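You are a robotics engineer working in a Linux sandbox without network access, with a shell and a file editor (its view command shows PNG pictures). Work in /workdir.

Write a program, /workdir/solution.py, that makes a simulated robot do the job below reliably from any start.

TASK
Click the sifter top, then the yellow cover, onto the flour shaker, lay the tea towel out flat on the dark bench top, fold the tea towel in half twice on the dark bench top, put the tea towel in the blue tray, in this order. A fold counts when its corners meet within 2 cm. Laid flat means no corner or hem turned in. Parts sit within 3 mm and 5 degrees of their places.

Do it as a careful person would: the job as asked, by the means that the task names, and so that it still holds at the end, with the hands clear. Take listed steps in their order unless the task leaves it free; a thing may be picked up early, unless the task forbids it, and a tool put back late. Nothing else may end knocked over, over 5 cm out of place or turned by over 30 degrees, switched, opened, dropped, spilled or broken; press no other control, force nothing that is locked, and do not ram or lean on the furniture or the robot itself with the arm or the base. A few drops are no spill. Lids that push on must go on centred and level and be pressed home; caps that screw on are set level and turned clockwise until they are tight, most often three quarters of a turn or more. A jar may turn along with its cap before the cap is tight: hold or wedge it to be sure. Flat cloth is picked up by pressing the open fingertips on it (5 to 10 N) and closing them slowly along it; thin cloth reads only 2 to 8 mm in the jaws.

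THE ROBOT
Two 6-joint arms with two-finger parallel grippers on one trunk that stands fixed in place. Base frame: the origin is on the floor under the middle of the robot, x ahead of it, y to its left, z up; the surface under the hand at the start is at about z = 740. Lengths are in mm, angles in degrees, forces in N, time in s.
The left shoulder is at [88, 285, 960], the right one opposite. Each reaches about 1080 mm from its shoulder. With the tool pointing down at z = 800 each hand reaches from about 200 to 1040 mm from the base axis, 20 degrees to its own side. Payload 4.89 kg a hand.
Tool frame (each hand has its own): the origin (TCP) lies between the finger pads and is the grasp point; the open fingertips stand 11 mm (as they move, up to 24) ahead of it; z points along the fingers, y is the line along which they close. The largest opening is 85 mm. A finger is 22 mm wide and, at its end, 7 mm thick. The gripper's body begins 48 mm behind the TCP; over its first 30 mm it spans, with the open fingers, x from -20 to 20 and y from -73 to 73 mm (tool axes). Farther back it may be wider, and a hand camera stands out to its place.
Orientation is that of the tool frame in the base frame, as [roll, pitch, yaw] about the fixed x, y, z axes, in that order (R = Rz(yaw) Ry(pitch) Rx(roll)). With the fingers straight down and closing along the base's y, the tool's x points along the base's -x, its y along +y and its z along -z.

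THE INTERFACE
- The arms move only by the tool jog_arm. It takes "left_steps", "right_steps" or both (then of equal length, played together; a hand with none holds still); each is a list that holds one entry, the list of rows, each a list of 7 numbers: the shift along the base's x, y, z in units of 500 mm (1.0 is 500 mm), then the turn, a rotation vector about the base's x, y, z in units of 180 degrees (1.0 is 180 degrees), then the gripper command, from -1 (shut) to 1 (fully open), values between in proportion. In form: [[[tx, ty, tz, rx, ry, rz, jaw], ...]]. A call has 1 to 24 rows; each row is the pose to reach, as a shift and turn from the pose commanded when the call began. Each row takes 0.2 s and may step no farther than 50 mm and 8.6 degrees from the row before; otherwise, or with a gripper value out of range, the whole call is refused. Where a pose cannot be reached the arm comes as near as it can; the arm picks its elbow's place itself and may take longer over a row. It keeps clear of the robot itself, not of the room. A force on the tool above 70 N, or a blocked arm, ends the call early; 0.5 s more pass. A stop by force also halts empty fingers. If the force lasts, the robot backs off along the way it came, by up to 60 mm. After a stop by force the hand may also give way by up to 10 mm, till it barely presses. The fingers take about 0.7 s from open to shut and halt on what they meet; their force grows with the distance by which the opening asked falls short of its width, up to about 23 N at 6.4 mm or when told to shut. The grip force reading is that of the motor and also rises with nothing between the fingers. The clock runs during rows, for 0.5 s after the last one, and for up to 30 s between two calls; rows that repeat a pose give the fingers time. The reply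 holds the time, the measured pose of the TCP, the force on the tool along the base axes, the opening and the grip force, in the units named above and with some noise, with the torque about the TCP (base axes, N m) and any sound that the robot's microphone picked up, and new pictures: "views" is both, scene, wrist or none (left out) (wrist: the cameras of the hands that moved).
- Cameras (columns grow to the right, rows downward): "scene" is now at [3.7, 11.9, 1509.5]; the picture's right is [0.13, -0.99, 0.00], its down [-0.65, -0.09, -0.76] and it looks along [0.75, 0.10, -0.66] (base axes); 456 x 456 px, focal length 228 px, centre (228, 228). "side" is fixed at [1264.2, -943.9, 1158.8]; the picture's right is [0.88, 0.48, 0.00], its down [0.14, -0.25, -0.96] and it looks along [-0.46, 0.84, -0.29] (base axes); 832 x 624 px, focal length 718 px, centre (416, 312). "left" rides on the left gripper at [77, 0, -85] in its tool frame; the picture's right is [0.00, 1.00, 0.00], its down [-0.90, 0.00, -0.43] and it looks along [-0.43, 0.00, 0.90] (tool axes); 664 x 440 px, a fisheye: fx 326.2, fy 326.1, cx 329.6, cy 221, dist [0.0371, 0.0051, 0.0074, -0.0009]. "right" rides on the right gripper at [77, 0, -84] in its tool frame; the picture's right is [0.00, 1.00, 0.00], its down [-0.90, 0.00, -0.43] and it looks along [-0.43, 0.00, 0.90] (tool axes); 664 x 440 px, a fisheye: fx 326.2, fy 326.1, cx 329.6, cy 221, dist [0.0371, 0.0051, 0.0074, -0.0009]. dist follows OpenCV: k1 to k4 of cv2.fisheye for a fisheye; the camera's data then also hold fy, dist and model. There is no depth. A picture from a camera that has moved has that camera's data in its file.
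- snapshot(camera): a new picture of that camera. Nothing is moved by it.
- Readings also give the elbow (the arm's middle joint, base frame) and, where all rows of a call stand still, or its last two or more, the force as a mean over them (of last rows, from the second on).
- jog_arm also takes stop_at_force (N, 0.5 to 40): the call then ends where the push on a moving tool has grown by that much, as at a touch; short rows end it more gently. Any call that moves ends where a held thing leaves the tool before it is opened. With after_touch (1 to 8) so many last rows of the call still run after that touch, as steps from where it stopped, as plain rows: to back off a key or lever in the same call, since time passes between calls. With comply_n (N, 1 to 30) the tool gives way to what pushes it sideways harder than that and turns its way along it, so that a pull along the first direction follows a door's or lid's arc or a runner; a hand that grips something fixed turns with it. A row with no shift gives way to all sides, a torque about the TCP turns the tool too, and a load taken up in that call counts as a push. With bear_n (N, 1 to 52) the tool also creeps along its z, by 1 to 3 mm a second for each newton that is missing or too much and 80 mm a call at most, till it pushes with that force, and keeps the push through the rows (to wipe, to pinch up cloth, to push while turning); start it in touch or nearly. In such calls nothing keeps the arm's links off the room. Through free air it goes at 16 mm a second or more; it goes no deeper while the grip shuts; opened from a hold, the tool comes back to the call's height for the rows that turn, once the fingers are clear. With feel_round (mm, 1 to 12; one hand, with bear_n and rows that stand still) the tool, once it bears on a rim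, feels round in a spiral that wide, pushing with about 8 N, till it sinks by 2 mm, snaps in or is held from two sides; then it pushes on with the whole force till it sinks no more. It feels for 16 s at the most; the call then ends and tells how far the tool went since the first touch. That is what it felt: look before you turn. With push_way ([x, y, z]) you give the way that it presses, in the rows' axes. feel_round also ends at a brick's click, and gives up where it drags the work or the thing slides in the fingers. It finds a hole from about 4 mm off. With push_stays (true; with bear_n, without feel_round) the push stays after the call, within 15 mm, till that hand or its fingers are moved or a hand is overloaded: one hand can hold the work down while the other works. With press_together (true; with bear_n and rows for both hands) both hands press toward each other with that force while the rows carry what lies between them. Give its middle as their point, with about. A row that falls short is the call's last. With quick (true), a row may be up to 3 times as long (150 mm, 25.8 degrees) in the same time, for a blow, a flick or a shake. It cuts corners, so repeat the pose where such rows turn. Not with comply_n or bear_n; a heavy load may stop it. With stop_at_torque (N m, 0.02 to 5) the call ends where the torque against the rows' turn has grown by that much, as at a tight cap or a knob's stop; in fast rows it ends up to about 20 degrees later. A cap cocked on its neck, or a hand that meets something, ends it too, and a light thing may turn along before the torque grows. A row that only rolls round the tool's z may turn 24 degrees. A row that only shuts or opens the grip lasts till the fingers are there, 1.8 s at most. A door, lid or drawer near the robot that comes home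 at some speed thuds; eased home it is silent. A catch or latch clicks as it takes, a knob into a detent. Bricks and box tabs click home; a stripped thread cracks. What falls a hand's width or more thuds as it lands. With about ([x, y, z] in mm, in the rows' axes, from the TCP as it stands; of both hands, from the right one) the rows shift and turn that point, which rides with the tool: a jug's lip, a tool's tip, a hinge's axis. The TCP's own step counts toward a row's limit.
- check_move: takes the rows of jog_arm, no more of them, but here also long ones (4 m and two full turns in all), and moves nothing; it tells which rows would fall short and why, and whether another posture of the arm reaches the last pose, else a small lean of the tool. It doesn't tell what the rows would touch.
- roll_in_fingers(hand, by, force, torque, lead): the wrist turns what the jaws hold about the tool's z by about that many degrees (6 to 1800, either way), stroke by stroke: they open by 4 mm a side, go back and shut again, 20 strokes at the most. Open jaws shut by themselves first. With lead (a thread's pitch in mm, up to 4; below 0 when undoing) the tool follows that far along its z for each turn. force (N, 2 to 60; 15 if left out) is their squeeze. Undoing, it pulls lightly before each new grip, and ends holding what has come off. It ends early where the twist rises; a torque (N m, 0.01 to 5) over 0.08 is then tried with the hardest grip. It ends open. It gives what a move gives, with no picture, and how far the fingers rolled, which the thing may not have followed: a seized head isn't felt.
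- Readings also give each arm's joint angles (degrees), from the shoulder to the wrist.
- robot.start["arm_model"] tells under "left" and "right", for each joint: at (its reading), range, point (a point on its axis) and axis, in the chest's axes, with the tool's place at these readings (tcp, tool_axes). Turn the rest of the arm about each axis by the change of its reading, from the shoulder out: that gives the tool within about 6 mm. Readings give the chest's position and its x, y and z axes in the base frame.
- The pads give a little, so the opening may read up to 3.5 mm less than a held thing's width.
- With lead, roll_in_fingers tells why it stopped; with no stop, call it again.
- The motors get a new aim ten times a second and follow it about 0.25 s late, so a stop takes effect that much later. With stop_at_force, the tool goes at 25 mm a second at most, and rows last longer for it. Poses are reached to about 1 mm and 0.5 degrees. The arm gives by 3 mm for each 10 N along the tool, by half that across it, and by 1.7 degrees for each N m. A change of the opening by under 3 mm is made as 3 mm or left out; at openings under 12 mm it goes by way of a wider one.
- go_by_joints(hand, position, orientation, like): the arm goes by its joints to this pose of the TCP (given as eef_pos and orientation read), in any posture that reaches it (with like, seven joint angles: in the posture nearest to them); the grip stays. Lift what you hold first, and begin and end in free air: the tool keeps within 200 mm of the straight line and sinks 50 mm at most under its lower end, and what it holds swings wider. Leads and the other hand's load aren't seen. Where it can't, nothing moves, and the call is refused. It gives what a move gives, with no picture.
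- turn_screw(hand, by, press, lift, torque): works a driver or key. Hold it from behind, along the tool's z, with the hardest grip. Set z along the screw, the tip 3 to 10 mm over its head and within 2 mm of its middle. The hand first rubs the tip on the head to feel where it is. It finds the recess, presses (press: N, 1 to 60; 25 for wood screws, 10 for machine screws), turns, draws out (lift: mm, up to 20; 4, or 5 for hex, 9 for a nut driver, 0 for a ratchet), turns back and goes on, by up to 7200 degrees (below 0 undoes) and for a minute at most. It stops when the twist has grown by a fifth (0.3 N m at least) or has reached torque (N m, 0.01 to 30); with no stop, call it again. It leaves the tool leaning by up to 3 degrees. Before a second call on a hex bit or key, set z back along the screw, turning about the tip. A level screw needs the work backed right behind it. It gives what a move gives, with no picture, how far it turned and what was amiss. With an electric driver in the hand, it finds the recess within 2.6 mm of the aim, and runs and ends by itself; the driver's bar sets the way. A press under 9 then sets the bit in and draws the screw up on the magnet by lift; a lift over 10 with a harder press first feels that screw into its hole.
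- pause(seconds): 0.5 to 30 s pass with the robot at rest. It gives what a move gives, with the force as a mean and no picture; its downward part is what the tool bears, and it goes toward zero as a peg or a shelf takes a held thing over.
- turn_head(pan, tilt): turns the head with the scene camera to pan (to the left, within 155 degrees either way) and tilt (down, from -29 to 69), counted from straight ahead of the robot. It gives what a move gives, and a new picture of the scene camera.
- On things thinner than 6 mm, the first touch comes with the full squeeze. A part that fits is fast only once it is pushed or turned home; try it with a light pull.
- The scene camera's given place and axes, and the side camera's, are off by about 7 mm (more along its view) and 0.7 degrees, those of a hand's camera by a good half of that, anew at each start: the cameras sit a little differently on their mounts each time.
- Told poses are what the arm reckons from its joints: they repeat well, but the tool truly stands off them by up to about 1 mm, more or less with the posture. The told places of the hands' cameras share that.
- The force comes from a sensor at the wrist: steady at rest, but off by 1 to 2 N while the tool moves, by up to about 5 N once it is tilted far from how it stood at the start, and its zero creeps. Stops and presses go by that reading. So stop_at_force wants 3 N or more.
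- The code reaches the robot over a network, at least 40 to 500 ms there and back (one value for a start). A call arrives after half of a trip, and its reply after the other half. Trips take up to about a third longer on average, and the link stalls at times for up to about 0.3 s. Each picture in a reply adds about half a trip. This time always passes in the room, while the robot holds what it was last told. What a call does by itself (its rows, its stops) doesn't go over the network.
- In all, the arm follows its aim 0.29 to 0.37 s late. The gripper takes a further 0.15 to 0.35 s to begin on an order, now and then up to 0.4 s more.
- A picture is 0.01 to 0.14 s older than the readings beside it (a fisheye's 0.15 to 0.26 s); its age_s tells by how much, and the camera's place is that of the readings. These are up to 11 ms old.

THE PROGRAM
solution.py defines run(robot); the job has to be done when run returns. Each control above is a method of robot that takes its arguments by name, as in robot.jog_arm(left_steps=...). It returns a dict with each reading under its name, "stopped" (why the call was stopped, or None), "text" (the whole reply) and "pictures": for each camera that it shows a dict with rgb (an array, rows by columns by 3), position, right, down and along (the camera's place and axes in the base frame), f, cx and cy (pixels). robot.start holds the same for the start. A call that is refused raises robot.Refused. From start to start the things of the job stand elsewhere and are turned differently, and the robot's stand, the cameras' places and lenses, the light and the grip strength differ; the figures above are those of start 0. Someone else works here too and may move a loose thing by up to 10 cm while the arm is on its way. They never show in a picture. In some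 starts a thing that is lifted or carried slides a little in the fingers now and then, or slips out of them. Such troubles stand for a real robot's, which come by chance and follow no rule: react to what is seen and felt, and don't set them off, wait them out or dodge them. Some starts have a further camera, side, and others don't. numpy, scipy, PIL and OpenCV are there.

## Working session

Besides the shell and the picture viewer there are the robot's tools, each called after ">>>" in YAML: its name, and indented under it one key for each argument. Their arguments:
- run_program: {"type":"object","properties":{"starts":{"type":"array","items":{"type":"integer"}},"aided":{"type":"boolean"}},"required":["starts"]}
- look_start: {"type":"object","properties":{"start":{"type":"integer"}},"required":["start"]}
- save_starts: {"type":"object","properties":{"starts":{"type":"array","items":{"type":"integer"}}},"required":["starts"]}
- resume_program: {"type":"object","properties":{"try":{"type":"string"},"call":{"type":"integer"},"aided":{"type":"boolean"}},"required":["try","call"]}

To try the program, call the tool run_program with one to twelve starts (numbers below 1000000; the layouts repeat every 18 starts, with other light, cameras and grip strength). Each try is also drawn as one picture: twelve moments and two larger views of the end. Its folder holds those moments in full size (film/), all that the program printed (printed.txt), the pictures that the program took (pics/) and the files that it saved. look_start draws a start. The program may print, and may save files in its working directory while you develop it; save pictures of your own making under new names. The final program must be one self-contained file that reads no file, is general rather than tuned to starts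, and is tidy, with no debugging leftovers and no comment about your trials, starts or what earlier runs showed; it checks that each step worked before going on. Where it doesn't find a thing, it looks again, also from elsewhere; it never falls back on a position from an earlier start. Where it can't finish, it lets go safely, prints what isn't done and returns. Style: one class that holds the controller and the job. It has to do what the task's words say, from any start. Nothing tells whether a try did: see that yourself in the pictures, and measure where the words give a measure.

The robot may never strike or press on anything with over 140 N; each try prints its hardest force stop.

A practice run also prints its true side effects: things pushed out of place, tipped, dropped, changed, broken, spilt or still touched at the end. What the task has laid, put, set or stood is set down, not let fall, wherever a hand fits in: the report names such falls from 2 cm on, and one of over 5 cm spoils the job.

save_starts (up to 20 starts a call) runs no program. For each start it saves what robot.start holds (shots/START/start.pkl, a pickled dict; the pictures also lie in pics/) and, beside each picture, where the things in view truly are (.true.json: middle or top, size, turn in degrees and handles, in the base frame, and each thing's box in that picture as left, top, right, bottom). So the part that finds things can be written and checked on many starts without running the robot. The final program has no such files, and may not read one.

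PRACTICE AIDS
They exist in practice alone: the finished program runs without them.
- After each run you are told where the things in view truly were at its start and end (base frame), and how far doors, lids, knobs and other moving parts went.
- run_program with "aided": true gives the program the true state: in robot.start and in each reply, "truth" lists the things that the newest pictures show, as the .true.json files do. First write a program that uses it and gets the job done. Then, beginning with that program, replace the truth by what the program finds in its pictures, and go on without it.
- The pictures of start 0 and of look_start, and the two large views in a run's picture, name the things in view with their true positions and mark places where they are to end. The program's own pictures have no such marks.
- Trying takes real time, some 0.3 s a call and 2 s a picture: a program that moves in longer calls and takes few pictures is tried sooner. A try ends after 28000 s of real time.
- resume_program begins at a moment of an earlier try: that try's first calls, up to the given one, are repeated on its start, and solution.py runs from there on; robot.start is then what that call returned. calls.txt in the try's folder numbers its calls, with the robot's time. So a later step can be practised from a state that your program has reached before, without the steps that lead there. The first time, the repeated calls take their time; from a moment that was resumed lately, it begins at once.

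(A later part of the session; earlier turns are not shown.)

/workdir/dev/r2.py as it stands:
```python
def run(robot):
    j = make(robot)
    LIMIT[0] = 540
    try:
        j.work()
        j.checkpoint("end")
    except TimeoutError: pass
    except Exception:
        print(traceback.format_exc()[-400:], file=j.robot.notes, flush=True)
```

```bash
cd /workdir/dev; wc -l p*.py devwrap.py r2.py; cat p0_head.py p1_motion.py
```

```text
  255 p0_head.py
  148 p1_motion.py
  150 p2_vision.py
  182 p3_lids.py
  337 p4_towel.py
   42 p5_job.py
   18 pv.py
   78 devwrap.py
    9 r2.py
 1219 total
"""Cap the flour shaker, then lay out, fold and put away the tea towel.

Lengths are in mm, angles in degrees, forces in N, all in the robot's base frame.
"""
import itertools

import cv2
import numpy as np
from scipy.optimize import least_squares
from scipy.spatial.transform import Rotation

LEFT, RIGHT = HANDS = ("left", "right")
SIDE = {LEFT: 1, RIGHT: -1}
NEAR, FAR = 1, -1           # the towel's long hems, by the way along x that leads from them into the cloth
UP = np.array([0.0, 0.0, 1.0])
OPEN = 85.0                 # widest opening of the jaws
REACH_OF_TIPS = 24.0        # shut fingertips ahead of the TCP
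BENCH_Z = 740.0
SILL_Z = 1045.0             # top of the window sill along the bench's left end
TRAY_HEIGHT = 30.0

# Round parts: size, and the brightness profile (radius, weight) across the edge of the top face.
PARTS = {
    "shaker": dict(height=88.0, radius=27.5, edge=((23.0, -0.5), (24.8, 1.0), (26.8, -0.5))),
    "sifter": dict(height=22.0, radius=30.0, edge=((21.3, 0.5), (23.2, -1.0), (25.2, 0.5))),
    "cover": dict(height=14.0, radius=27.5, edge=((26.0, 1.0), (28.4, -1.0))),
}
SEATED_TOP = {"sifter": 102.0, "cover": 108.0}  # height of the shaker with this lid clicked on
TOWEL_SHORT, TOWEL_LONG = 315.0, 428.0
# Outline of the towel, flat and folded once and twice: bounds of its depth and width, largest misfit of a quadrangle.
NEAT_SHAPES = (((305, 325), (423, 445), 9), ((147, 166), (420, 448), 14), ((202, 228), (146, 170), 14))
SPLAY = 20.0                # how far hands that work close together lean apart


def heading(degrees):
    """Level unit vector that points so many degrees to the left of straight ahead."""
    return np.array([np.cos(np.radians(degrees)), np.sin(np.radians(degrees)), 0.0])


def bearing(vector):
    return float(np.degrees(np.arctan2(vector[1], vector[0])))


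def unit(vector):
    return np.asarray(vector, float) / max(np.linalg.norm(vector), 1e-9)


def at(point, height):
    """The point so high over the bench."""
    return np.array([point[0], point[1], BENCH_Z + height])


def fingers_down(yaw=0.0, lean=0.0, toward=None):
    """Tool pointing down, its camera looking along `yaw`, its tips leaning `toward` a bearing."""
    axis = np.cross(heading(yaw if toward is None else toward), UP)
    return Rotation.from_rotvec(np.radians(lean) * axis) * Rotation.from_euler("xyz", [180, 0, 180 + yaw], degrees=True)


def tip_reach(opening):
    """The fingertips swing back as the jaws open."""
    return REACH_OF_TIPS - 0.9 * (57.0 - np.sqrt(57.0 ** 2 - (opening / 2 - 4.6) ** 2))


def hand_spheres(opening):
    """Fingers, knuckles, body, camera and plug of a hand as rows of x, y, z, radius in tool axes."""
    pairs = [(opening / 2 + 4, tip_reach(opening) - 10, 12), (opening / 2 + 10, -20, 18), (50, -62, 24)]
    return np.array([(0, side * y, z, r) for y, z, r in pairs for side in (-1, 1)]
                    + [(0, 0, -90, 42), (0, 0, -140, 45), (84, 0, -90, 24), (-52, 0, -105, 28)])


def camera_axes(picture):
    return np.array([picture["right"], picture["down"], picture["along"]], float)


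def fisheye_gain(picture, angle):
    return 1 + sum(k * angle ** (2 * n + 2) for n, k in enumerate(picture["dist"]))


def to_pixels(picture, points):
    """Where points show in a hand camera's picture."""
    local = (np.asarray(points) - picture["position"]) @ camera_axes(picture).T
    radius = np.maximum(np.hypot(local[..., 0], local[..., 1]), 1e-6)
    angle = np.arctan2(radius, local[..., 2])
    scale = angle * fisheye_gain(picture, angle) / radius
    return np.stack([picture["cx"] + picture["f"] * scale * local[..., 0],
                     picture["cy"] + picture["fy"] * scale * local[..., 1]], -1)


def to_plane(picture, pixels, z):
    """Where the rays through pixels of a hand camera meet the level plane at z."""
    offset = (pixels - [picture["cx"], picture["cy"]]) / [picture["f"], picture["fy"]]
    radius = angle = np.maximum(np.linalg.norm(offset, axis=1), 1e-9)
    for _ in range(6):
        angle = radius / fisheye_gain(picture, angle)
    rays = np.c_[offset * (np.sin(angle) / radius)[:, None], np.cos(angle)] @ camera_axes(picture)
    return picture["position"] + rays * ((z - picture["position"][2]) / rays[:, 2:])


def remounted(picture, error):
    """The picture with its camera shifted (mm) and turned (mrad) in its own axes."""
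    axes = camera_axes(picture)
    right, down, along = Rotation.from_rotvec(error[3:] / 1000).as_matrix() @ axes
    return dict(picture, position=picture["position"] + error[:3] @ axes, right=right, down=down, along=along)


def clear_of_fingers(picture, position, rotation, opening, loaded=False):
    """Mask of the pixels that show the room, not the hand, its load or the lens's dark corners."""
    rows, columns = picture["rgb"].shape[:2]
    clear = cv2.circle(np.zeros((rows, columns), np.uint8), (columns // 2, rows // 2), 350, 1, -1)
    clear[:2] = clear[-55:] = clear[:, :3] = clear[:, -3:] = 0
    half, tip = opening / 2, tip_reach(opening) + 3
    profile = [(half - 3, tip), (half + 13, tip), (half + 36, -24), (80, -52), (10, -52), (half - 5, -25)]
    shapes = [[(x, side * y, z) for x in (-14, 14) for y, z in profile] for side in (-1, 1)]
    if loaded:
        shapes.append([(x, y, z) for x in (-33, 33) for y in (-half, half) for z in (tip + 6, -8)])
    for shape in shapes:
        pixels = to_pixels(picture, position + rotation.apply(shape))
        cv2.fillConvexPoly(clear, cv2.convexHull(pixels.astype(np.int32)), 0)
    return clear


def plan_view(picture, box, height=0.0, step=1.0):
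    """Log colours of the plane so high over the bench (rows along x, columns along y), and where it is in view."""
    x, y = np.meshgrid(np.arange(box[0], box[1], step), np.arange(box[2], box[3], step), indexing="ij")
    pixels = to_pixels(picture, np.stack([x, y, np.full_like(x, BENCH_Z + height)], -1)).astype(np.float32)
    u, v = pixels[..., 0], pixels[..., 1]
    colours = cv2.remap(np.log(picture["rgb"].astype(np.float32) + 5), u, v, cv2.INTER_LINEAR)
    return colours, cv2.remap(picture["clear"], u, v, cv2.INTER_NEAREST) > 0


def disc(radius):
    return cv2.getStructuringElement(cv2.MORPH_ELLIPSE, (2 * int(radius) + 1,) * 2)


def disc_mean(image, radius):
    kernel = disc(radius).astype(np.float32)
    return cv2.filter2D(image.astype(np.float32), -1, kernel / kernel.sum())


def outlines(mask):
    """Outer contours of a plan view's mask as arrays of row, column; the largest first."""
    found = cv2.findContours(mask.astype(np.uint8), cv2.RETR_EXTERNAL, cv2.CHAIN_APPROX_NONE)[0]
    return [c[:, 0, ::-1].astype(np.float32) for c in sorted(found, key=cv2.contourArea, reverse=True)]


def tip_of(outline, outward):
    """The outline's point farthest along a direction, and the directions of the two edges that leave it."""
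    index = (outline @ outward[:2]).argmax()
    ring = np.roll(outline, -index, axis=0) - outline[index]
    return outline[index], *(unit(way[(np.linalg.norm(way, axis=1) > 45).argmax()]) for way in (ring, ring[::-1]))


def spot_on_cloth(outline, corner, along, inward, margin=15.0):
    """The place nearest to a corner, a finger's width inside its hem, that has cloth all round it."""
    contour = outline.astype(np.float32)
    spots = [(a + abs(25 - b) / 2, corner + a * along + b * inward) for a in range(18, 90, 4) for b in range(1, 50, 4)]
    return min(spots, key=lambda spot: spot[0] + 10 * max(0, margin - cv2.pointPolygonTest(contour, spot[1], True)))[1]


def quadrangle(outline):
    """Corners of the four straight sides that fit an outline, anticlockwise from near right, and its largest misfit."""
    box = cv2.boxPoints(cv2.minAreaRect(outline.astype(np.float32))).astype(float)
    middle = box.mean(0)
    box = box[np.argsort([bearing(corner - middle) for corner in box])]
    normals, offsets = [], []
    for start, end in zip(box, np.roll(box, -1, axis=0)):
        along, inward = unit(end - start), middle - (start + end) / 2
        share = (outline - start) @ along / np.linalg.norm(end - start)
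        side = outline[(np.abs(share - 0.5) < 0.4) & ((outline - start) @ inward < 0.6 * inward @ inward)]
        dx, dy, x, y = cv2.fitLine(side.astype(np.float32), cv2.DIST_HUBER, 0, 0.01, 0.01).ravel() \
            if len(side) > 10 else (*along, *start)
        normals.append([-dy, dx])
        offsets.append(dx * y - dy * x)
    corners = np.array([np.linalg.lstsq([normals[i - 1], normals[i]], [offsets[i - 1], offsets[i]], rcond=None)[0]
                        for i in range(4)])
    border = np.linspace(corners, np.roll(corners, -1, axis=0), 30).reshape(-1, 2)
    return corners, np.linalg.norm(border[:, None] - outline, axis=2).min(1).max()


def side_lengths(corners):
    """Of the right, far, left and near side."""
    return np.linalg.norm(np.roll(corners, -1, axis=0) - corners, axis=1)


def times_folded(corners, misfit):
    """0 for a towel that lies flat, 1 or 2 for one neatly folded so often, else None."""
    deep, wide = side_lengths(corners).reshape(2, 2).T
    for folds, (depth, width, most_misfit) in enumerate(NEAT_SHAPES):
        if depth[0] < min(deep) and max(deep) < depth[1] and width[0] < min(wide) and max(wide) < width[1] \
                and misfit < most_misfit:
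            return folds
    return None


def is_spread(corners):
    deep, wide = side_lengths(corners).reshape(2, 2).T
    return min(deep) > TOWEL_SHORT - 45 and max(abs(wide - TOWEL_LONG)) < 35


def flawed_far_only(outline, corners):
    """Whether the towel lies spread with its near corners out, but with a far corner or the far hem turned in."""
    gaps = np.linalg.norm(corners[:, None] - outline, axis=2).min(1)
    return is_spread(corners) and max(gaps[[0, 3]]) < 9 and (max(gaps[1:3]) > 9 or min(side_lengths(corners)) < TOWEL_SHORT - 10)


def weave_slant(picture, start, end, inward):
    """By how many degrees the checks just inside a line run askew to it."""
    along = np.linspace(start, end, int(np.linalg.norm(end - start) / 1.5))
    points = along[len(along) // 8:-len(along) // 8, None] + np.arange(8, 60, 1.5)[:, None] * inward
    pixels = to_pixels(picture, np.insert(points, 2, BENCH_Z + 3, axis=-1)).astype(np.float32)
    colours = cv2.remap(np.log(picture["rgb"].astype(np.float32) + 5), pixels[..., 0], pixels[..., 1], cv2.INTER_LINEAR)
    down, right = np.gradient(cv2.GaussianBlur(colours[..., 0] - colours[..., 1], (0, 0), 1.2))
    slope = (down + 1j * right)[3:-3, 3:-3]
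    turns = [np.angle((part ** 4 / (np.abs(part) ** 3 + 1e-9)).sum(), deg=True) / 4 for part in np.array_split(slope, 3)]
    return 0.6 * np.abs(turns).mean() + 0.4 * np.ptp(turns)


def long_hems(picture, outline):
    """Long hems that lie on top and run across the bench, each as (flaw, right end, left end, way into the cloth)."""
    hull = cv2.approxPolyDP(cv2.convexHull(outline.astype(np.float32)), 5, True)[:, 0].astype(float)
    hems = []
    for right, left in itertools.permutations(hull, 2):
        length, along = np.linalg.norm(left - right), unit(left - right)
        inward = np.array([along[1], -along[0]])
        inward *= np.sign(inward @ (outline.mean(0) - right))
        depths = (outline - right) @ inward
        if TOWEL_LONG - 85 < length < TOWEL_LONG + 20 and along[1] > 0.55 and depths.max() > 215 and depths.min() > -135:
            slant = weave_slant(picture, right, left, inward)
            if slant < 11:
                hems.append((slant + abs(length - TOWEL_LONG) / 12, right, left, inward))
    return hems


class Job:
    """The controller and the job. A step that goes wrong raises RuntimeError and is tried afresh."""

    def __init__(self, robot):
        self.robot = robot
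        self.now = robot.start
        self.model = robot.start["arm_model"]
        self.aim = {hand: self.pose(hand) for hand in HANDS}
        self.jaw = {hand: OPEN for hand in HANDS}
        self.held = {}                                  # hand -> least opening while it has its load
        self.mount_error = {hand: np.zeros(6) for hand in HANDS}
        self.front = self.left_end = None               # the bench's edges
        self.tray = None                                # corners of the tray's rim
        self.places = {}                                # part -> where it was last seen
        self.lids_on = []
        self.snaps = 0                                  # how many the microphone has picked up
        self.in_hand = None                             # the part that the left hand took last
        self.taken_from = None                          # its place then, and the TCP's offset from its foot
        self.shaker_home = None                         # set while the shaker stands aside
        self.folds = None                               # how often the towel is folded since it lay flat
        self.lays = []                                  # hems by which it was laid since it was shaken out

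    # ---------------------------------------------------------------- motion

    def pose(self, hand):
        return (np.array(self.now[hand + "_eef_pos"], float),
                Rotation.from_euler("xyz", self.now[hand + "_orientation"], degrees=True))

    def shoulder(self, hand):
        return np.add(self.model[hand]["point"][0], self.robot.start["chest position"])

    def opening(self, hand):
        return self.now[hand + "_gripper_width"]

    def play(self, rows, **options):
        """Run rows of (position, rotation, opening) for each hand; True unless the robot stopped early."""
        count = max(map(len, rows.values()))
        for first in range(0, count, 24):
            chunk = {hand: [way[min(i, len(way) - 1)] for i in range(first, min(first + 24, count))]
                     for hand, way in rows.items()}
            steps = {}
            for hand, way in chunk.items():
                origin, turn = self.aim[hand]
                steps[hand + "_steps"] = [[[*map(float, (p - origin) / 500),
                                            *map(float, (r * turn.inv()).as_rotvec() / np.pi),
                                            float(np.clip(2 * jaw / OPEN - 1, -1, 1))] for p, r, jaw in way]]
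            self.now = self.robot.jog_arm(**steps, **options)
            stopped = self.now["stopped"]
            self.snaps += any(line.startswith("heard") and "snap" in line for line in self.now["text"].splitlines())
            for hand, way in chunk.items():
                position, rotation, self.jaw[hand] = way[-1]
                true_position, true_rotation = self.pose(hand)
                arrived = (np.linalg.norm(true_position - position) < 8
                           and (true_rotation * rotation.inv()).magnitude() < 0.06)
                keep = arrived and not stopped and "bear_n" not in options
                self.aim[hand] = (position, rotation) if keep else (true_position, true_rotation)
            for hand, least in list(self.held.items()):
                if self.opening(hand) < least:
                    del self.held[hand]
                    raise RuntimeError(f"the {hand} hand lost its load")
            if stopped:
                if "stop_at_force" not in options:
                    raise RuntimeError(stopped)
                return False
        return True

    def move(self, ways, step=45.0, rest=0, **options):
        """Lead each hand through its waypoints (position, rotation, opening); what is left out stays."""
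        ways = {hand: way if isinstance(way, list) else [way] for hand, way in ways.items()}
        last = {hand: (*self.aim[hand], self.jaw[hand]) for hand in ways}
        rows = {hand: [] for hand in ways}
        for index in range(max(map(len, ways.values()))):
            goal, count = {}, 1
            for hand, way in ways.items():
                given = (*way[min(index, len(way) - 1)], None, None)
                position, rotation, jaw = (old if new is None else new for old, new in zip(last[hand], given))
                goal[hand] = (np.asarray(position, float), rotation, jaw)
                count = max(count, np.linalg.norm(position - last[hand][0]) / step,
                            np.degrees((rotation * last[hand][1].inv()).magnitude()) / 8.3)
            count = int(np.ceil(count))
            for hand in ways:
                (p0, r0, _), (p1, r1, jaw) = last[hand], goal[hand]
                turn = (r1 * r0.inv()).as_rotvec()
                rows[hand] += [(p0 + (p1 - p0) * i / count, Rotation.from_rotvec(turn * i / count) * r0, jaw)
                               for i in range(1, count + 1)]
            last = goal
        finished = self.play({hand: way + way[-1:] * rest for hand, way in rows.items()}, **options)
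        if finished and rest and not options:
            self.aim.update({hand: self.pose(hand) for hand in ways})
        return finished

    def travel(self, goals, height=0.0, rest=1):
        """Go to the goals by way of at least this height over the bench; if an arm falls short, on an inner way."""
        for inward in (0, 60):
            ways = {}
            for hand, (position, rotation, *jaw) in goals.items():
                here = self.aim[hand][0]
                ways[hand] = [(at(here + inward * unit(self.shoulder(hand) - here), max(height, here[2] - BENCH_Z)),),
                              (at(position, max(height, position[2] - BENCH_Z)), rotation, *jaw), (position,)]
            self.move(ways, rest=rest)
            if all(np.linalg.norm(self.aim[hand][0] - goal[0]) < 10 for hand, goal in goals.items()):
                return
        raise RuntimeError("an arm fell short of its goal")

    def set_jaws(self, openings, **options):
        """Step each hand's jaws through the openings and wait until they stand still."""
        self.play({hand: [(*self.aim[hand], jaw) for jaw in steps] for hand, steps in openings.items()}, **options)
        for _ in range(4):
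            moving = [hand for hand in openings if self.opening(hand) > self.jaw[hand] + 4
                      and self.now[hand + "_grasp_force"] < 12 or self.opening(hand) < self.jaw[hand] - 6]
            if not moving:
                break
            self.play({hand: [(*self.aim[hand], self.jaw[hand])] for hand in moving})

    def let_go(self, openings):
        for hand in openings:
            self.held.pop(hand, None)
        self.set_jaws({hand: [jaw] for hand, jaw in openings.items()})

    def joints_for(self, hand, position, rotation):
        """Places of the arm's joints with the tool at this pose, or None if it is out of easy reach."""
        model = self.model[hand]
        limits = np.array(model["range"], float).T + [[8], [-8]]
        limits[:, 2] = 0
        chest = np.array(self.robot.start["chest position"])
        angles = np.array(model["at"], float)
        for _ in range(30):
            turn, shift, points, axes = np.eye(3), np.zeros(3), [], []
            for point, axis, change in zip(model["point"], model["axis"], np.radians(angles - model["at"])):
                points.append(turn @ point + shift)
                axes.append(turn @ axis)
                swing = cv2.Rodrigues(axes[-1] * change)[0]
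                turn, shift = swing @ turn, swing @ (shift - points[-1]) + points[-1]
            tcp, tool = turn @ model["tcp"] + shift, turn @ np.transpose(model["tool_axes"])
            miss = np.r_[position - chest - tcp, 300 * Rotation.from_matrix(rotation.as_matrix() @ tool.T).as_rotvec()]
            if np.linalg.norm(miss) < 1:
                return np.array(points) + chest
            jacobian = np.vstack([np.cross(axes, tcp - np.array(points)).T, 300 * np.transpose(axes)])
            change = np.degrees(jacobian.T @ np.linalg.solve(jacobian @ jacobian.T + 25 * np.eye(6), miss))
            angles = np.clip(angles + change * min(1, 25 / np.abs(change).max()), *limits)
        return None

    def reaches(self, hand, position, rotation):
        """Whether the arm gets there with its elbow and wrist clear of the window sill."""
        joints = self.joints_for(hand, position, rotation)
        return joints is not None and all(y < self.left_end - 76 or z > SILL_Z + 70 for _, y, z in joints[3:])

    def leaning_to_reach(self, hand, position, yaw, least=0.0, toward=None, ahead=0.0, splay=0.0):
        """The most upright tool that gets a point so far ahead of its TCP there; it leans outward by default."""
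        if toward is None:
            toward = bearing(position - self.shoulder(hand))
        for lean in np.arange(least, 69, 4):
            rotation = fingers_down(yaw, lean, toward) * Rotation.from_euler("y", -splay, degrees=True)
            tcp = position - rotation.apply([0, 0, ahead])
            if self.reaches(hand, tcp, rotation) and self.reaches(hand, at(tcp, max(tcp[2] - BENCH_Z, 110) + 20), rotation):
                return rotation
        raise RuntimeError(f"{np.round(position)} is out of the {hand} hand's reach")

    def clearance(self, position, rotation, opening, ignore=()):
        """Least gap between the hand at this pose and the round parts."""
        spheres = hand_spheres(opening)
        centres = position + rotation.apply(spheres[:, :3])
        gaps = [100.0]
        for name, place in self.places.items():
            if name not in ignore:
                beside = np.linalg.norm(centres[:, :2] - place[:2], axis=1) - 30
                above = centres[:, 2] - BENCH_Z - self.height_of(name)
                gaps.append((np.hypot(np.maximum(beside, 0), np.maximum(above, 0)) - spheres[:, 3]).min())
        return min(gaps)
```

```bash
cd /workdir/dev; cat p4_towel.py
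```

```text
    # ---------------------------------------------------------------- handling cloth

    def towel_side(self):
        """Where the right side of the spread towel is to lie: clear of the tray and within both arms' reach."""
        return max(self.tray[:, 1].max() + 28, -70.0)

    def left_rest(self):
        return at((self.front + 120, self.towel_side() + 500), 300), fingers_down(-30), OPEN

    def look_at_towel(self, height=1.0):
        """A picture from above through the left hand's camera, and the towel's outline in it."""
        self.move({RIGHT: self.right_rest()})
        for dx, dy in ((0, 0), (60, 150), (-40, -120), (100, 0)):
            goal = at((self.front + 190 + dx, self.towel_side() + 250 + dy), 400)
            self.travel({LEFT: (goal, self.leaning_to_reach(LEFT, goal, 0), OPEN)}, 130)
            picture = self.picture(LEFT)
            outline = self.find_towel(picture, height)
            if outline is not None:
                return picture, outline
        raise RuntimeError("the towel is not to be seen")

    def tips(self, hand):
        return self.aim[hand][0] + self.aim[hand][1].apply([0, 0, REACH_OF_TIPS])

    def tips_at(self, hand, point, yaw, least=0.0, toward=None, splay=0.0):
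        """Pose of the hand, as upright as its reach allows, with the shut fingertips at a point."""
        rotation = self.leaning_to_reach(hand, point, yaw, least, toward, REACH_OF_TIPS, splay)
        return point - rotation.apply([0, 0, REACH_OF_TIPS]), rotation

    def touch_down(self, goals, force):
        """Bring the fingertips to poses just over the cloth and let them bear on it."""
        self.travel({hand: (position + 35 * UP, *rest) for hand, (position, *rest) in goals.items()}, 110, rest=0)
        self.move({hand: (goal[0],) for hand, goal in goals.items()}, step=25, rest=1)
        self.move({hand: (None,) for hand in goals}, rest=3, bear_n=force)

    def pinching_pose(self, hand, point, ridge, width):
        """Both fingertips level at a point, closing across the ridge or, if that is out of reach, another way."""
        middle = -60 if hand == LEFT else 60
        for turn, lean in itertools.product((0, 20, -20, 90, 45, -45), (0, 6, -6, 12, -12, 18, -18, 25, -25, 32, -32, 38, -38)):
            rotation = fingers_down(middle + (bearing(ridge) + turn - middle + 90) % 180 - 90, lean)
            position = point + 11 * abs(np.sin(np.radians(lean))) * UP - rotation.apply([0, 0, tip_reach(width)])
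            if all(self.reaches(hand, position + lift * UP, rotation) for lift in (0, 95)):
                return position, rotation, width
        raise RuntimeError(f"the towel is out of the {hand} hand's reach")

    def pinch(self, goals):
        """Press each hand's open fingertips on the cloth at (position, rotation, opening) and close them along it."""
        self.touch_down(goals, 7)
        # A hair's shift in each row keeps the fingers closing steadily instead of halting at every step.
        self.play({hand: [(self.aim[hand][0] + [0.2 * (i % 2), 0, 0], rotation, width * (1 - share))
                          for i, share in enumerate(np.minimum(np.arange(1, 9) / 6, 1), 1)]
                   for hand, (_, rotation, width) in goals.items()}, bear_n=7)
        self.move({hand: [(self.aim[hand][0] + lift * UP,) for lift in (0.5, 1, 2, 4, 7)] for hand in goals})
        self.grip(list(goals))
        self.move({hand: (self.aim[hand][0] + 10 * UP,) for hand in goals}, step=8)

    def grip(self, hands):
        """Shut the jaws firmly on cloth. Having halted on a fold that then gave way, they need a fresh order."""
        if any(self.jaw[hand] for hand in hands):
            self.set_jaws({hand: [0] for hand in hands})
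        for _ in range(2):
            slack = [hand for hand in hands if self.now[hand + "_grasp_force"] < 14]
            if slack:
                self.note("slack", *[(self.opening(h) * 10, self.now[h + "_grasp_force"]) for h in slack])
                self.set_jaws({hand: [3.3, 0, 0] for hand in slack})
        self.note("pinch", *[(self.opening(h) * 10, self.now[h + "_grasp_force"]) for h in hands])
        self.held.update({hand: 0.6 for hand in hands if self.opening(hand) > 0.9})
        if not all(hand in self.held for hand in hands):
            raise RuntimeError("the jaws caught no cloth")

    def pinch_at(self, spots, ridge, width):
        self.pinch({hand: self.pinching_pose(hand, at(spot, 8), ridge, width) for hand, spot in spots.items()})

    def pinch_tip(self, hand, outline, outward):
        """Pinch the end of the cloth that sticks out: a pointed one across, a flat corner along a hem."""
        tip, *edges = tip_of(outline, outward)
        if edges[0] @ edges[1] > 0.45:
            return self.pinch_at({hand: tip + 30 * unit(sum(edges))}, sum(edges), 32.0)
        along, other = sorted(edges, key=lambda edge: edge @ outward[:2])
        inward = unit(other - (other @ along) * along)
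        self.pinch_at({hand: spot_on_cloth(outline, tip, along, inward)}, along, 40.0)

    def lead(self, sides, path, step=30.0, rest=0):
        """Lead the fingertips, closing along x, through (x, height, least lean), each hand at its own y."""
        yaws = {hand: 90 if self.aim[hand][1].apply([1, 0, 0])[1] < 0 else -90 for hand in sides}
        splay = 0 if not 0 < np.ptp(list(sides.values())) < 200 else SPLAY if yaws[LEFT] > 0 else 12
        self.move({hand: [self.tips_at(hand, at((x, y), height), yaws[hand], lean, 0, -SIDE[hand] * splay * np.sign(yaws[hand]))
                          for x, height, lean in path] for hand, y in sides.items()}, step=step, rest=rest)

    def hang(self, sides, x, length, lean=0):
        """Lift the cloth clear of the bench and let it come to rest hanging at x."""
        self.move({hand: (at(self.aim[hand][0], max(self.aim[hand][0][2] - BENCH_Z, 100)),) for hand in sides})
        self.lead(sides, [((x + self.aim[RIGHT][0][0]) / 2, length + 35, lean), (x, length + 35, lean)], rest=4)
        self.shot("hang")

    def lay_down(self, sides, length, end, drag, lean=40):
        """Lay the held cloth down toward the robot, so that its free end trails flat behind the fingertips."""
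        self.hang(sides, end + length + drag, length, 15)
        self.lead(sides, [(end + length + drag - 10, length + 5, 20), (end + 40, 40, lean), (end, 12, lean)], step=22)
        self.shot("down")

    def lay_away(self, sides, length, end, lean, back=0.0):
        """Draw the held cloth in over the bench's edge, which turns out its hanging corners, and lay it down."""
        self.hang(sides, self.front - 30, length)
        last = [(end + back, 42, lean)] if back else [(end - 30, 40, 0.7 * lean)]
        self.lead(sides, [(self.front - 30, length - 80, 0), (self.front + 0.45 * length, 0.3 * length + 20, 0),
                          *last, (end, 12, lean)], step=25)
        self.shot("away")

    def release(self, hands, back=30.0):
        """Open the jaws, draw them off the cloth and rise."""
        self.let_go({hand: 30 for hand in hands})
        self.move({hand: [(self.aim[hand][0] + [-back, 0, height],) for height in (15, 100)] for hand in hands})

    # ---------------------------------------------------------------- spreading the towel

    def trail(self):
        """Let the towel hang from the left hand and draw it out in a line; gives its outline and direction."""
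        side = self.towel_side()
        top, end = at((self.front + 230, side + 10), 550), at((self.front + 45, self.left_end - 165), 36)
        rise = at(0.5 * (self.aim[LEFT][0] + top), 480)
        hanging = self.leaning_to_reach(LEFT, top, -70, least=30)
        self.move({LEFT: [(at(self.aim[LEFT][0], 200),), (rise, hanging), (top,)]}, rest=3)
        self.move({LEFT: [(at(0.25 * top + 0.75 * end, 120), fingers_down(-75)), (end,)]}, step=35)
        view = at((self.front + 150, side + 130), 290)
        self.move({RIGHT: (view, self.leaning_to_reach(RIGHT, view, 10))}, rest=1)
        outline = self.find_towel(self.picture(RIGHT), 5.0)
        if outline is None:
            raise RuntimeError("the trailed towel is not to be seen")
        return outline, unit((top - end)[:2])

    def shake_out(self, outline):
        """The lowest point of a hanging towel is a corner. Held by two such, it drapes with a long hem on top."""
        middle, shoulder = outline.mean(0), self.shoulder(LEFT)[:2]
        outward = unit(max(outline, key=lambda point: np.linalg.norm(point - middle) + 0.3 * point[1]
                           - 3 * max(0, np.linalg.norm(point - shoulder) - 880)) - middle)
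        for least in (440, 425, 0):
            self.pinch_tip(LEFT, outline, outward)
            outline, outward = self.trail()
            length = np.linalg.norm(tip_of(outline, outward)[0] - self.aim[LEFT][0][:2])
            self.note("trail", length)
            if length > least:
                break
            self.move({RIGHT: self.right_rest()})
            self.release([LEFT], 0)
        self.pinch_tip(RIGHT, outline, outward)
        span = max(np.linalg.norm((self.aim[LEFT][0] - self.aim[RIGHT][0])[:2]), 260)
        side = self.towel_side() + 30
        self.lay_down({RIGHT: side, LEFT: side + span}, 280, self.front + 40, 70, lean=15)
        self.release(HANDS, 0)

    def stretch(self, slack):
        """Draw the hands apart by so much, or until the cloth between them is taut; gives their distance."""
        self.move({hand: (self.aim[hand][0] + 25 * UP,) for hand in HANDS})
        along = unit((self.tips(LEFT) - self.tips(RIGHT)) * [1, 1, 0])
        taut = slack > 8 and not self.move({hand: (self.aim[hand][0] + side * slack / 2 * along,)
                                            for hand, side in SIDE.items()}, step=2, stop_at_force=3.5)
        if taut:
            self.move({hand: (self.aim[hand][0] - 3 * side * along,) for hand, side in SIDE.items()})
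        self.note("stretch", slack, str(taut), np.linalg.norm((self.tips(LEFT) - self.tips(RIGHT))[:2]))
        return np.linalg.norm((self.tips(LEFT) - self.tips(RIGHT))[:2]) + (max(slack, -5) if slack <= 8 else 0)

    def lay_by_hem(self, outline, right, left, inward):
        """Take the towel by the ends of a long hem and lay it out afresh, the same face up."""
        along = unit(left - right)
        spots = {RIGHT: spot_on_cloth(outline, right, along, inward), LEFT: spot_on_cloth(outline, left, -along, inward)}
        self.pinch_at(spots, along, 44.0)
        span = self.stretch(TOWEL_LONG - 6 - np.linalg.norm(left - right))
        sides = {hand: self.towel_side() + (TOWEL_LONG + side * span) / 2 for hand, side in SIDE.items()}
        if inward[0] > 0:
            self.lay_down(sides, 285, self.front + 25, 70, lean=25)
            self.release(HANDS, 20)
        else:
            self.lay_away(sides, 285, self.front + 365, lean=28, back=15)
            self.release(HANDS, -10)
            self.draw_flat()

    def draw_flat(self):
        """Slide the towel by its near corners toward the bench's edge; that draws its far hem out flat."""
        _, outline = self.look_at_towel()
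        right, *_, left = quadrangle(outline)[0]
        self.note("laid", np.linalg.norm(left - right))
        if abs(np.linalg.norm(left - right) - TOWEL_LONG) > 25:
            return
        corners = {RIGHT: right, LEFT: left}
        spots = {hand: spot_on_cloth(outline, corners[hand], np.array([0, -side]), np.array([1, 0]), 22)
                 for hand, side in SIDE.items()}
        self.touch_down({hand: (*self.tips_at(hand, at(spots[hand], 8), -90 * side), 0) for hand, side in SIDE.items()}, 6)
        self.move({hand: (self.aim[hand][0] + [self.front + 20 - corners[hand][0], 2 * side, 0],)
                   for hand, side in SIDE.items()}, step=12)
        self.move({hand: (self.aim[hand][0] + 60 * UP,) for hand in HANDS})

    def turn_round(self, corners):
        """Twirl the spread towel half round under two fingertips and lay it out by what was its near hem."""
        start, roomy = corners.mean(0), np.array([self.front + 200, self.tray[:, 1].max() + 280])
        ways = {hand: [(*self.tips_at(hand, at(start + (roomy - start) * min(1, turn / 30), 6) + 115 * side * heading(180 - turn),
                                      90 - turn), 0) for turn in range(0, 197, 7)] for hand, side in SIDE.items()}
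        self.touch_down({hand: way[0] for hand, way in ways.items()}, 5)
        self.move({hand: [(position + (self.aim[hand][0] - way[0][0]) * UP, *rest) for position, *rest in way[1:]]
                   for hand, way in ways.items()}, bear_n=5)
        self.move({hand: (self.aim[hand][0] + 60 * UP,) for hand in HANDS})
        _, outline = self.look_at_towel()
        _, right, left, _ = quadrangle(outline)[0]
        self.note("turned", np.linalg.norm(left - right))
        self.lay_by_hem(outline, right, left, heading(bearing(left - right) + 90)[:2])

    # ---------------------------------------------------------------- folding the towel

    def fold_once(self, corners):
        """Lift the towel by both ends of its long middle line and lay it down doubled."""
        right, left = corners[:2].mean(0), corners[2:].mean(0)
        along, span = unit(left - right), np.linalg.norm(left - right) - 36
        self.pinch_at({RIGHT: right + 18 * along, LEFT: left - 18 * along}, along, 44.0)
        middle = self.towel_side() + TOWEL_LONG / 2
        self.lay_down({RIGHT: middle - span / 2, LEFT: middle + span / 2}, 140, self.front + 90, 70)
        self.release(HANDS)

    def pinch_line(self, right, left, width):
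        """Pinch both ends of a short line with hands that lean apart; gives the distance between them."""
        yaw, goals = bearing(left - right), {}
        for hand, spot in ((RIGHT, right), (LEFT, left)):
            rotation = fingers_down(yaw, -SIDE[hand] * SPLAY)
            goals[hand] = (at(spot, 12) - rotation.apply([0, 0, tip_reach(width)]), rotation, width)
        self.pinch(goals)
        return np.linalg.norm((self.tips(LEFT) - self.tips(RIGHT))[:2])

    def fold_again(self, corners):
        """Lift the strip by both ends of its short middle line, swing it round and lay it down doubled."""
        # The half that ends underneath takes the longer way round the bend, so it gets a little more.
        near, far = corners[[0, 3]].mean(0) + [0, 3], corners[1:3].mean(0) + [0, 3]
        middle, across = (near + far) / 2, unit(far - near)
        span = self.pinch_line(near + 12 * across, far - 12 * across, 48.0)
        stages = [(110, bearing(across))] + [(235, yaw) for yaw in np.linspace(bearing(across), 90, 9)]
        self.move({hand: [self.tips_at(hand, at(middle, height) + side * span / 2 * heading(yaw), yaw, splay=-side * SPLAY)
                          for height, yaw in stages] for hand, side in SIDE.items()}, step=25)
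        self.lay_away({hand: self.towel_side() + 120 + side * span / 2 for hand, side in SIDE.items()}, 205, self.front + 225, 15)
        self.release(HANDS, 0)

    def take_open_end(self, corners):
        """Slide the folded towel's open end out over the bench's edge and take all its layers by their faces."""
        spots = {RIGHT: corners[0] + [0, 15], LEFT: corners[3] - [0, 17]}
        self.touch_down({hand: (*self.tips_at(hand, at(spot + [62, 0], 9), -90 * SIDE[hand], splay=12), 0)
                         for hand, spot in spots.items()}, 6)
        self.move({hand: [(self.aim[hand][0] + [self.front - 36 - spot[0], 0, lift],) for lift in (0, 0, 70)]
                   for hand, spot in spots.items()}, step=18)
        ways = {}
        for hand, (_, y) in spots.items():
            rotation = fingers_down(-90 * SIDE[hand], 62, 0) * Rotation.from_euler("y", -12, degrees=True)
            lower_tip = rotation.apply([0, -34 * SIDE[hand], tip_reach(68)])
            ways[hand] = [(at((self.front + dx, y), height) - lower_tip, rotation, 68)
                          for dx, height in ((-50, 10), (-35, -30), (-7, -33), (-7, -23), (-16, -3), (-8, 2))]
        self.travel({hand: way[0] for hand, way in ways.items()}, 110, rest=0)
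        self.move({hand: way[1:3] for hand, way in ways.items()}, step=15, rest=1)
        self.move({hand: way[3:] for hand, way in ways.items()}, step=8, rest=1)
        self.grip(HANDS)
        return {hand: spot[1] for hand, spot in spots.items()}

    def put_in_tray(self, corners):
        """Carry the folded towel by its open end and lay it down in the tray."""
        if not self.find_tray(self.picture(RIGHT)):
            self.search_tray()
        sides = self.take_open_end(corners)
        self.lead(sides, [(self.front + 25, 75, 55), (self.front + 80, 160, 35), (self.front + 150, 255, 20)], step=22)
        x, y = self.tray.mean(0)
        sides = {hand: y + side * np.ptp(list(sides.values())) / 2 for hand, side in SIDE.items()}
        self.lead(sides, [(x + 60, 260, 20), (x + 120, 255, 20)], step=25, rest=4)
        self.lead(sides, [(x + 115, 200, 25), (x - 35, 50, 32), (x - 70, 20, 32)], step=22)
        self.release(HANDS)
        self.move({LEFT: self.left_rest(), RIGHT: self.right_rest()}, rest=1)
        outline = self.find_towel(self.picture(RIGHT), 10.0)
        if outline is None or any(cv2.pointPolygonTest(np.float32(self.tray), point, True) < -5 for point in outline):
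            raise RuntimeError("the towel is not inside the tray")
        corners, misfit = quadrangle(outline)
        self.note("tray", side_lengths(corners), misfit)
        return times_folded(corners, misfit) == 2

    def fetch_back(self, outline):
        """Bring a towel that lies in or on the tray back to the bench."""
        inner = max(outline[::5], key=lambda point: point[1] - abs(point[0] - self.tray[:, 0].mean()))
        spot = np.clip(outline.mean(0) + 0.5 * (inner - outline.mean(0)), self.tray.min(0) + 70, self.tray.max(0) - 70)
        self.move({LEFT: self.left_rest()})
        self.pinch({RIGHT: self.pinching_pose(RIGHT, at(spot, 14), heading(90), 50.0)})
        self.put_down()

    def put_down(self):
        """Lift whatever cloth the hands hold over the middle of the bench and lower it there in a heap."""
        shift = max(0, self.towel_side() + 130 - min(self.tips(hand)[1] for hand in self.held))
        self.move({hand: (at(self.aim[hand][0], max(self.aim[hand][0][2] - BENCH_Z, 200)),) for hand in self.held})
        self.lead({hand: self.tips(hand)[1] for hand in self.held}, [(self.front + 150, 430, 0)])
        self.lead({hand: self.tips(hand)[1] + shift for hand in self.held}, [(self.front + 200, 430, 0), (self.front + 230, 30, 0)])
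        self.release(list(self.held), 0)

    def hands_off(self):
        """Get rid of any cloth gently and take the hands away."""
        if any(self.tips(hand)[2] > BENCH_Z + 70 or self.tips(hand)[0] < self.front + 10 for hand in self.held):
            idle = {hand: self.left_rest() if hand == LEFT else self.right_rest() for hand in HANDS if hand not in self.held}
            if idle:
                self.travel(idle, 150)
            self.put_down()
        self.let_go({hand: max(40, self.jaw[hand]) for hand in HANDS})
        self.move({hand: (at(self.aim[hand][0], max(150, self.aim[hand][0][2] - BENCH_Z)),) for hand in HANDS})

    def work_on_towel(self):
        """Look at the towel and take the one step that its shape calls for; True once it lies folded in the tray."""
        picture, outline = self.look_at_towel(1.0 + 2.5 * (0 if self.folds is None else self.folds + 1))
        corners, misfit = quadrangle(outline)
        shape = times_folded(corners, misfit)
        self.note("look", str(shape), side_lengths(corners), misfit)
        in_order = shape == 0 or self.folds is not None and shape in (self.folds, self.folds + 1)
        self.folds = shape if in_order else None
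        hems = long_hems(picture, outline)
        if outline[:, 1].mean() < self.tray[:, 1].max():
            self.fetch_back(outline)
        elif self.folds == 0:
            self.checkpoint("flat")
            self.lays = []
            self.fold_once(corners)
        elif self.folds == 1:
            self.checkpoint("f1")
            self.fold_again(corners)
        elif self.folds == 2:
            self.checkpoint("f2")
            return self.put_in_tray(corners)
        elif len(self.lays) < 6 and flawed_far_only(outline, corners):
            self.lays.append(FAR)
            self.turn_round(corners)
        elif len(self.lays) < 6 and hems:
            liked = NEAR if self.lays[-1:] == [FAR] and not is_spread(corners) else FAR
            flaw, right, left, inward = min(hems, key=lambda hem: hem[0] - 3 * liked * np.sign(hem[3][0]))
            self.lays.append(np.sign(inward[0]))
            self.note("hem", flaw, self.lays[-1])
            self.lay_by_hem(outline, right, left, inward)
        else:
            self.lays = []
            self.shake_out(outline)
        return False
```

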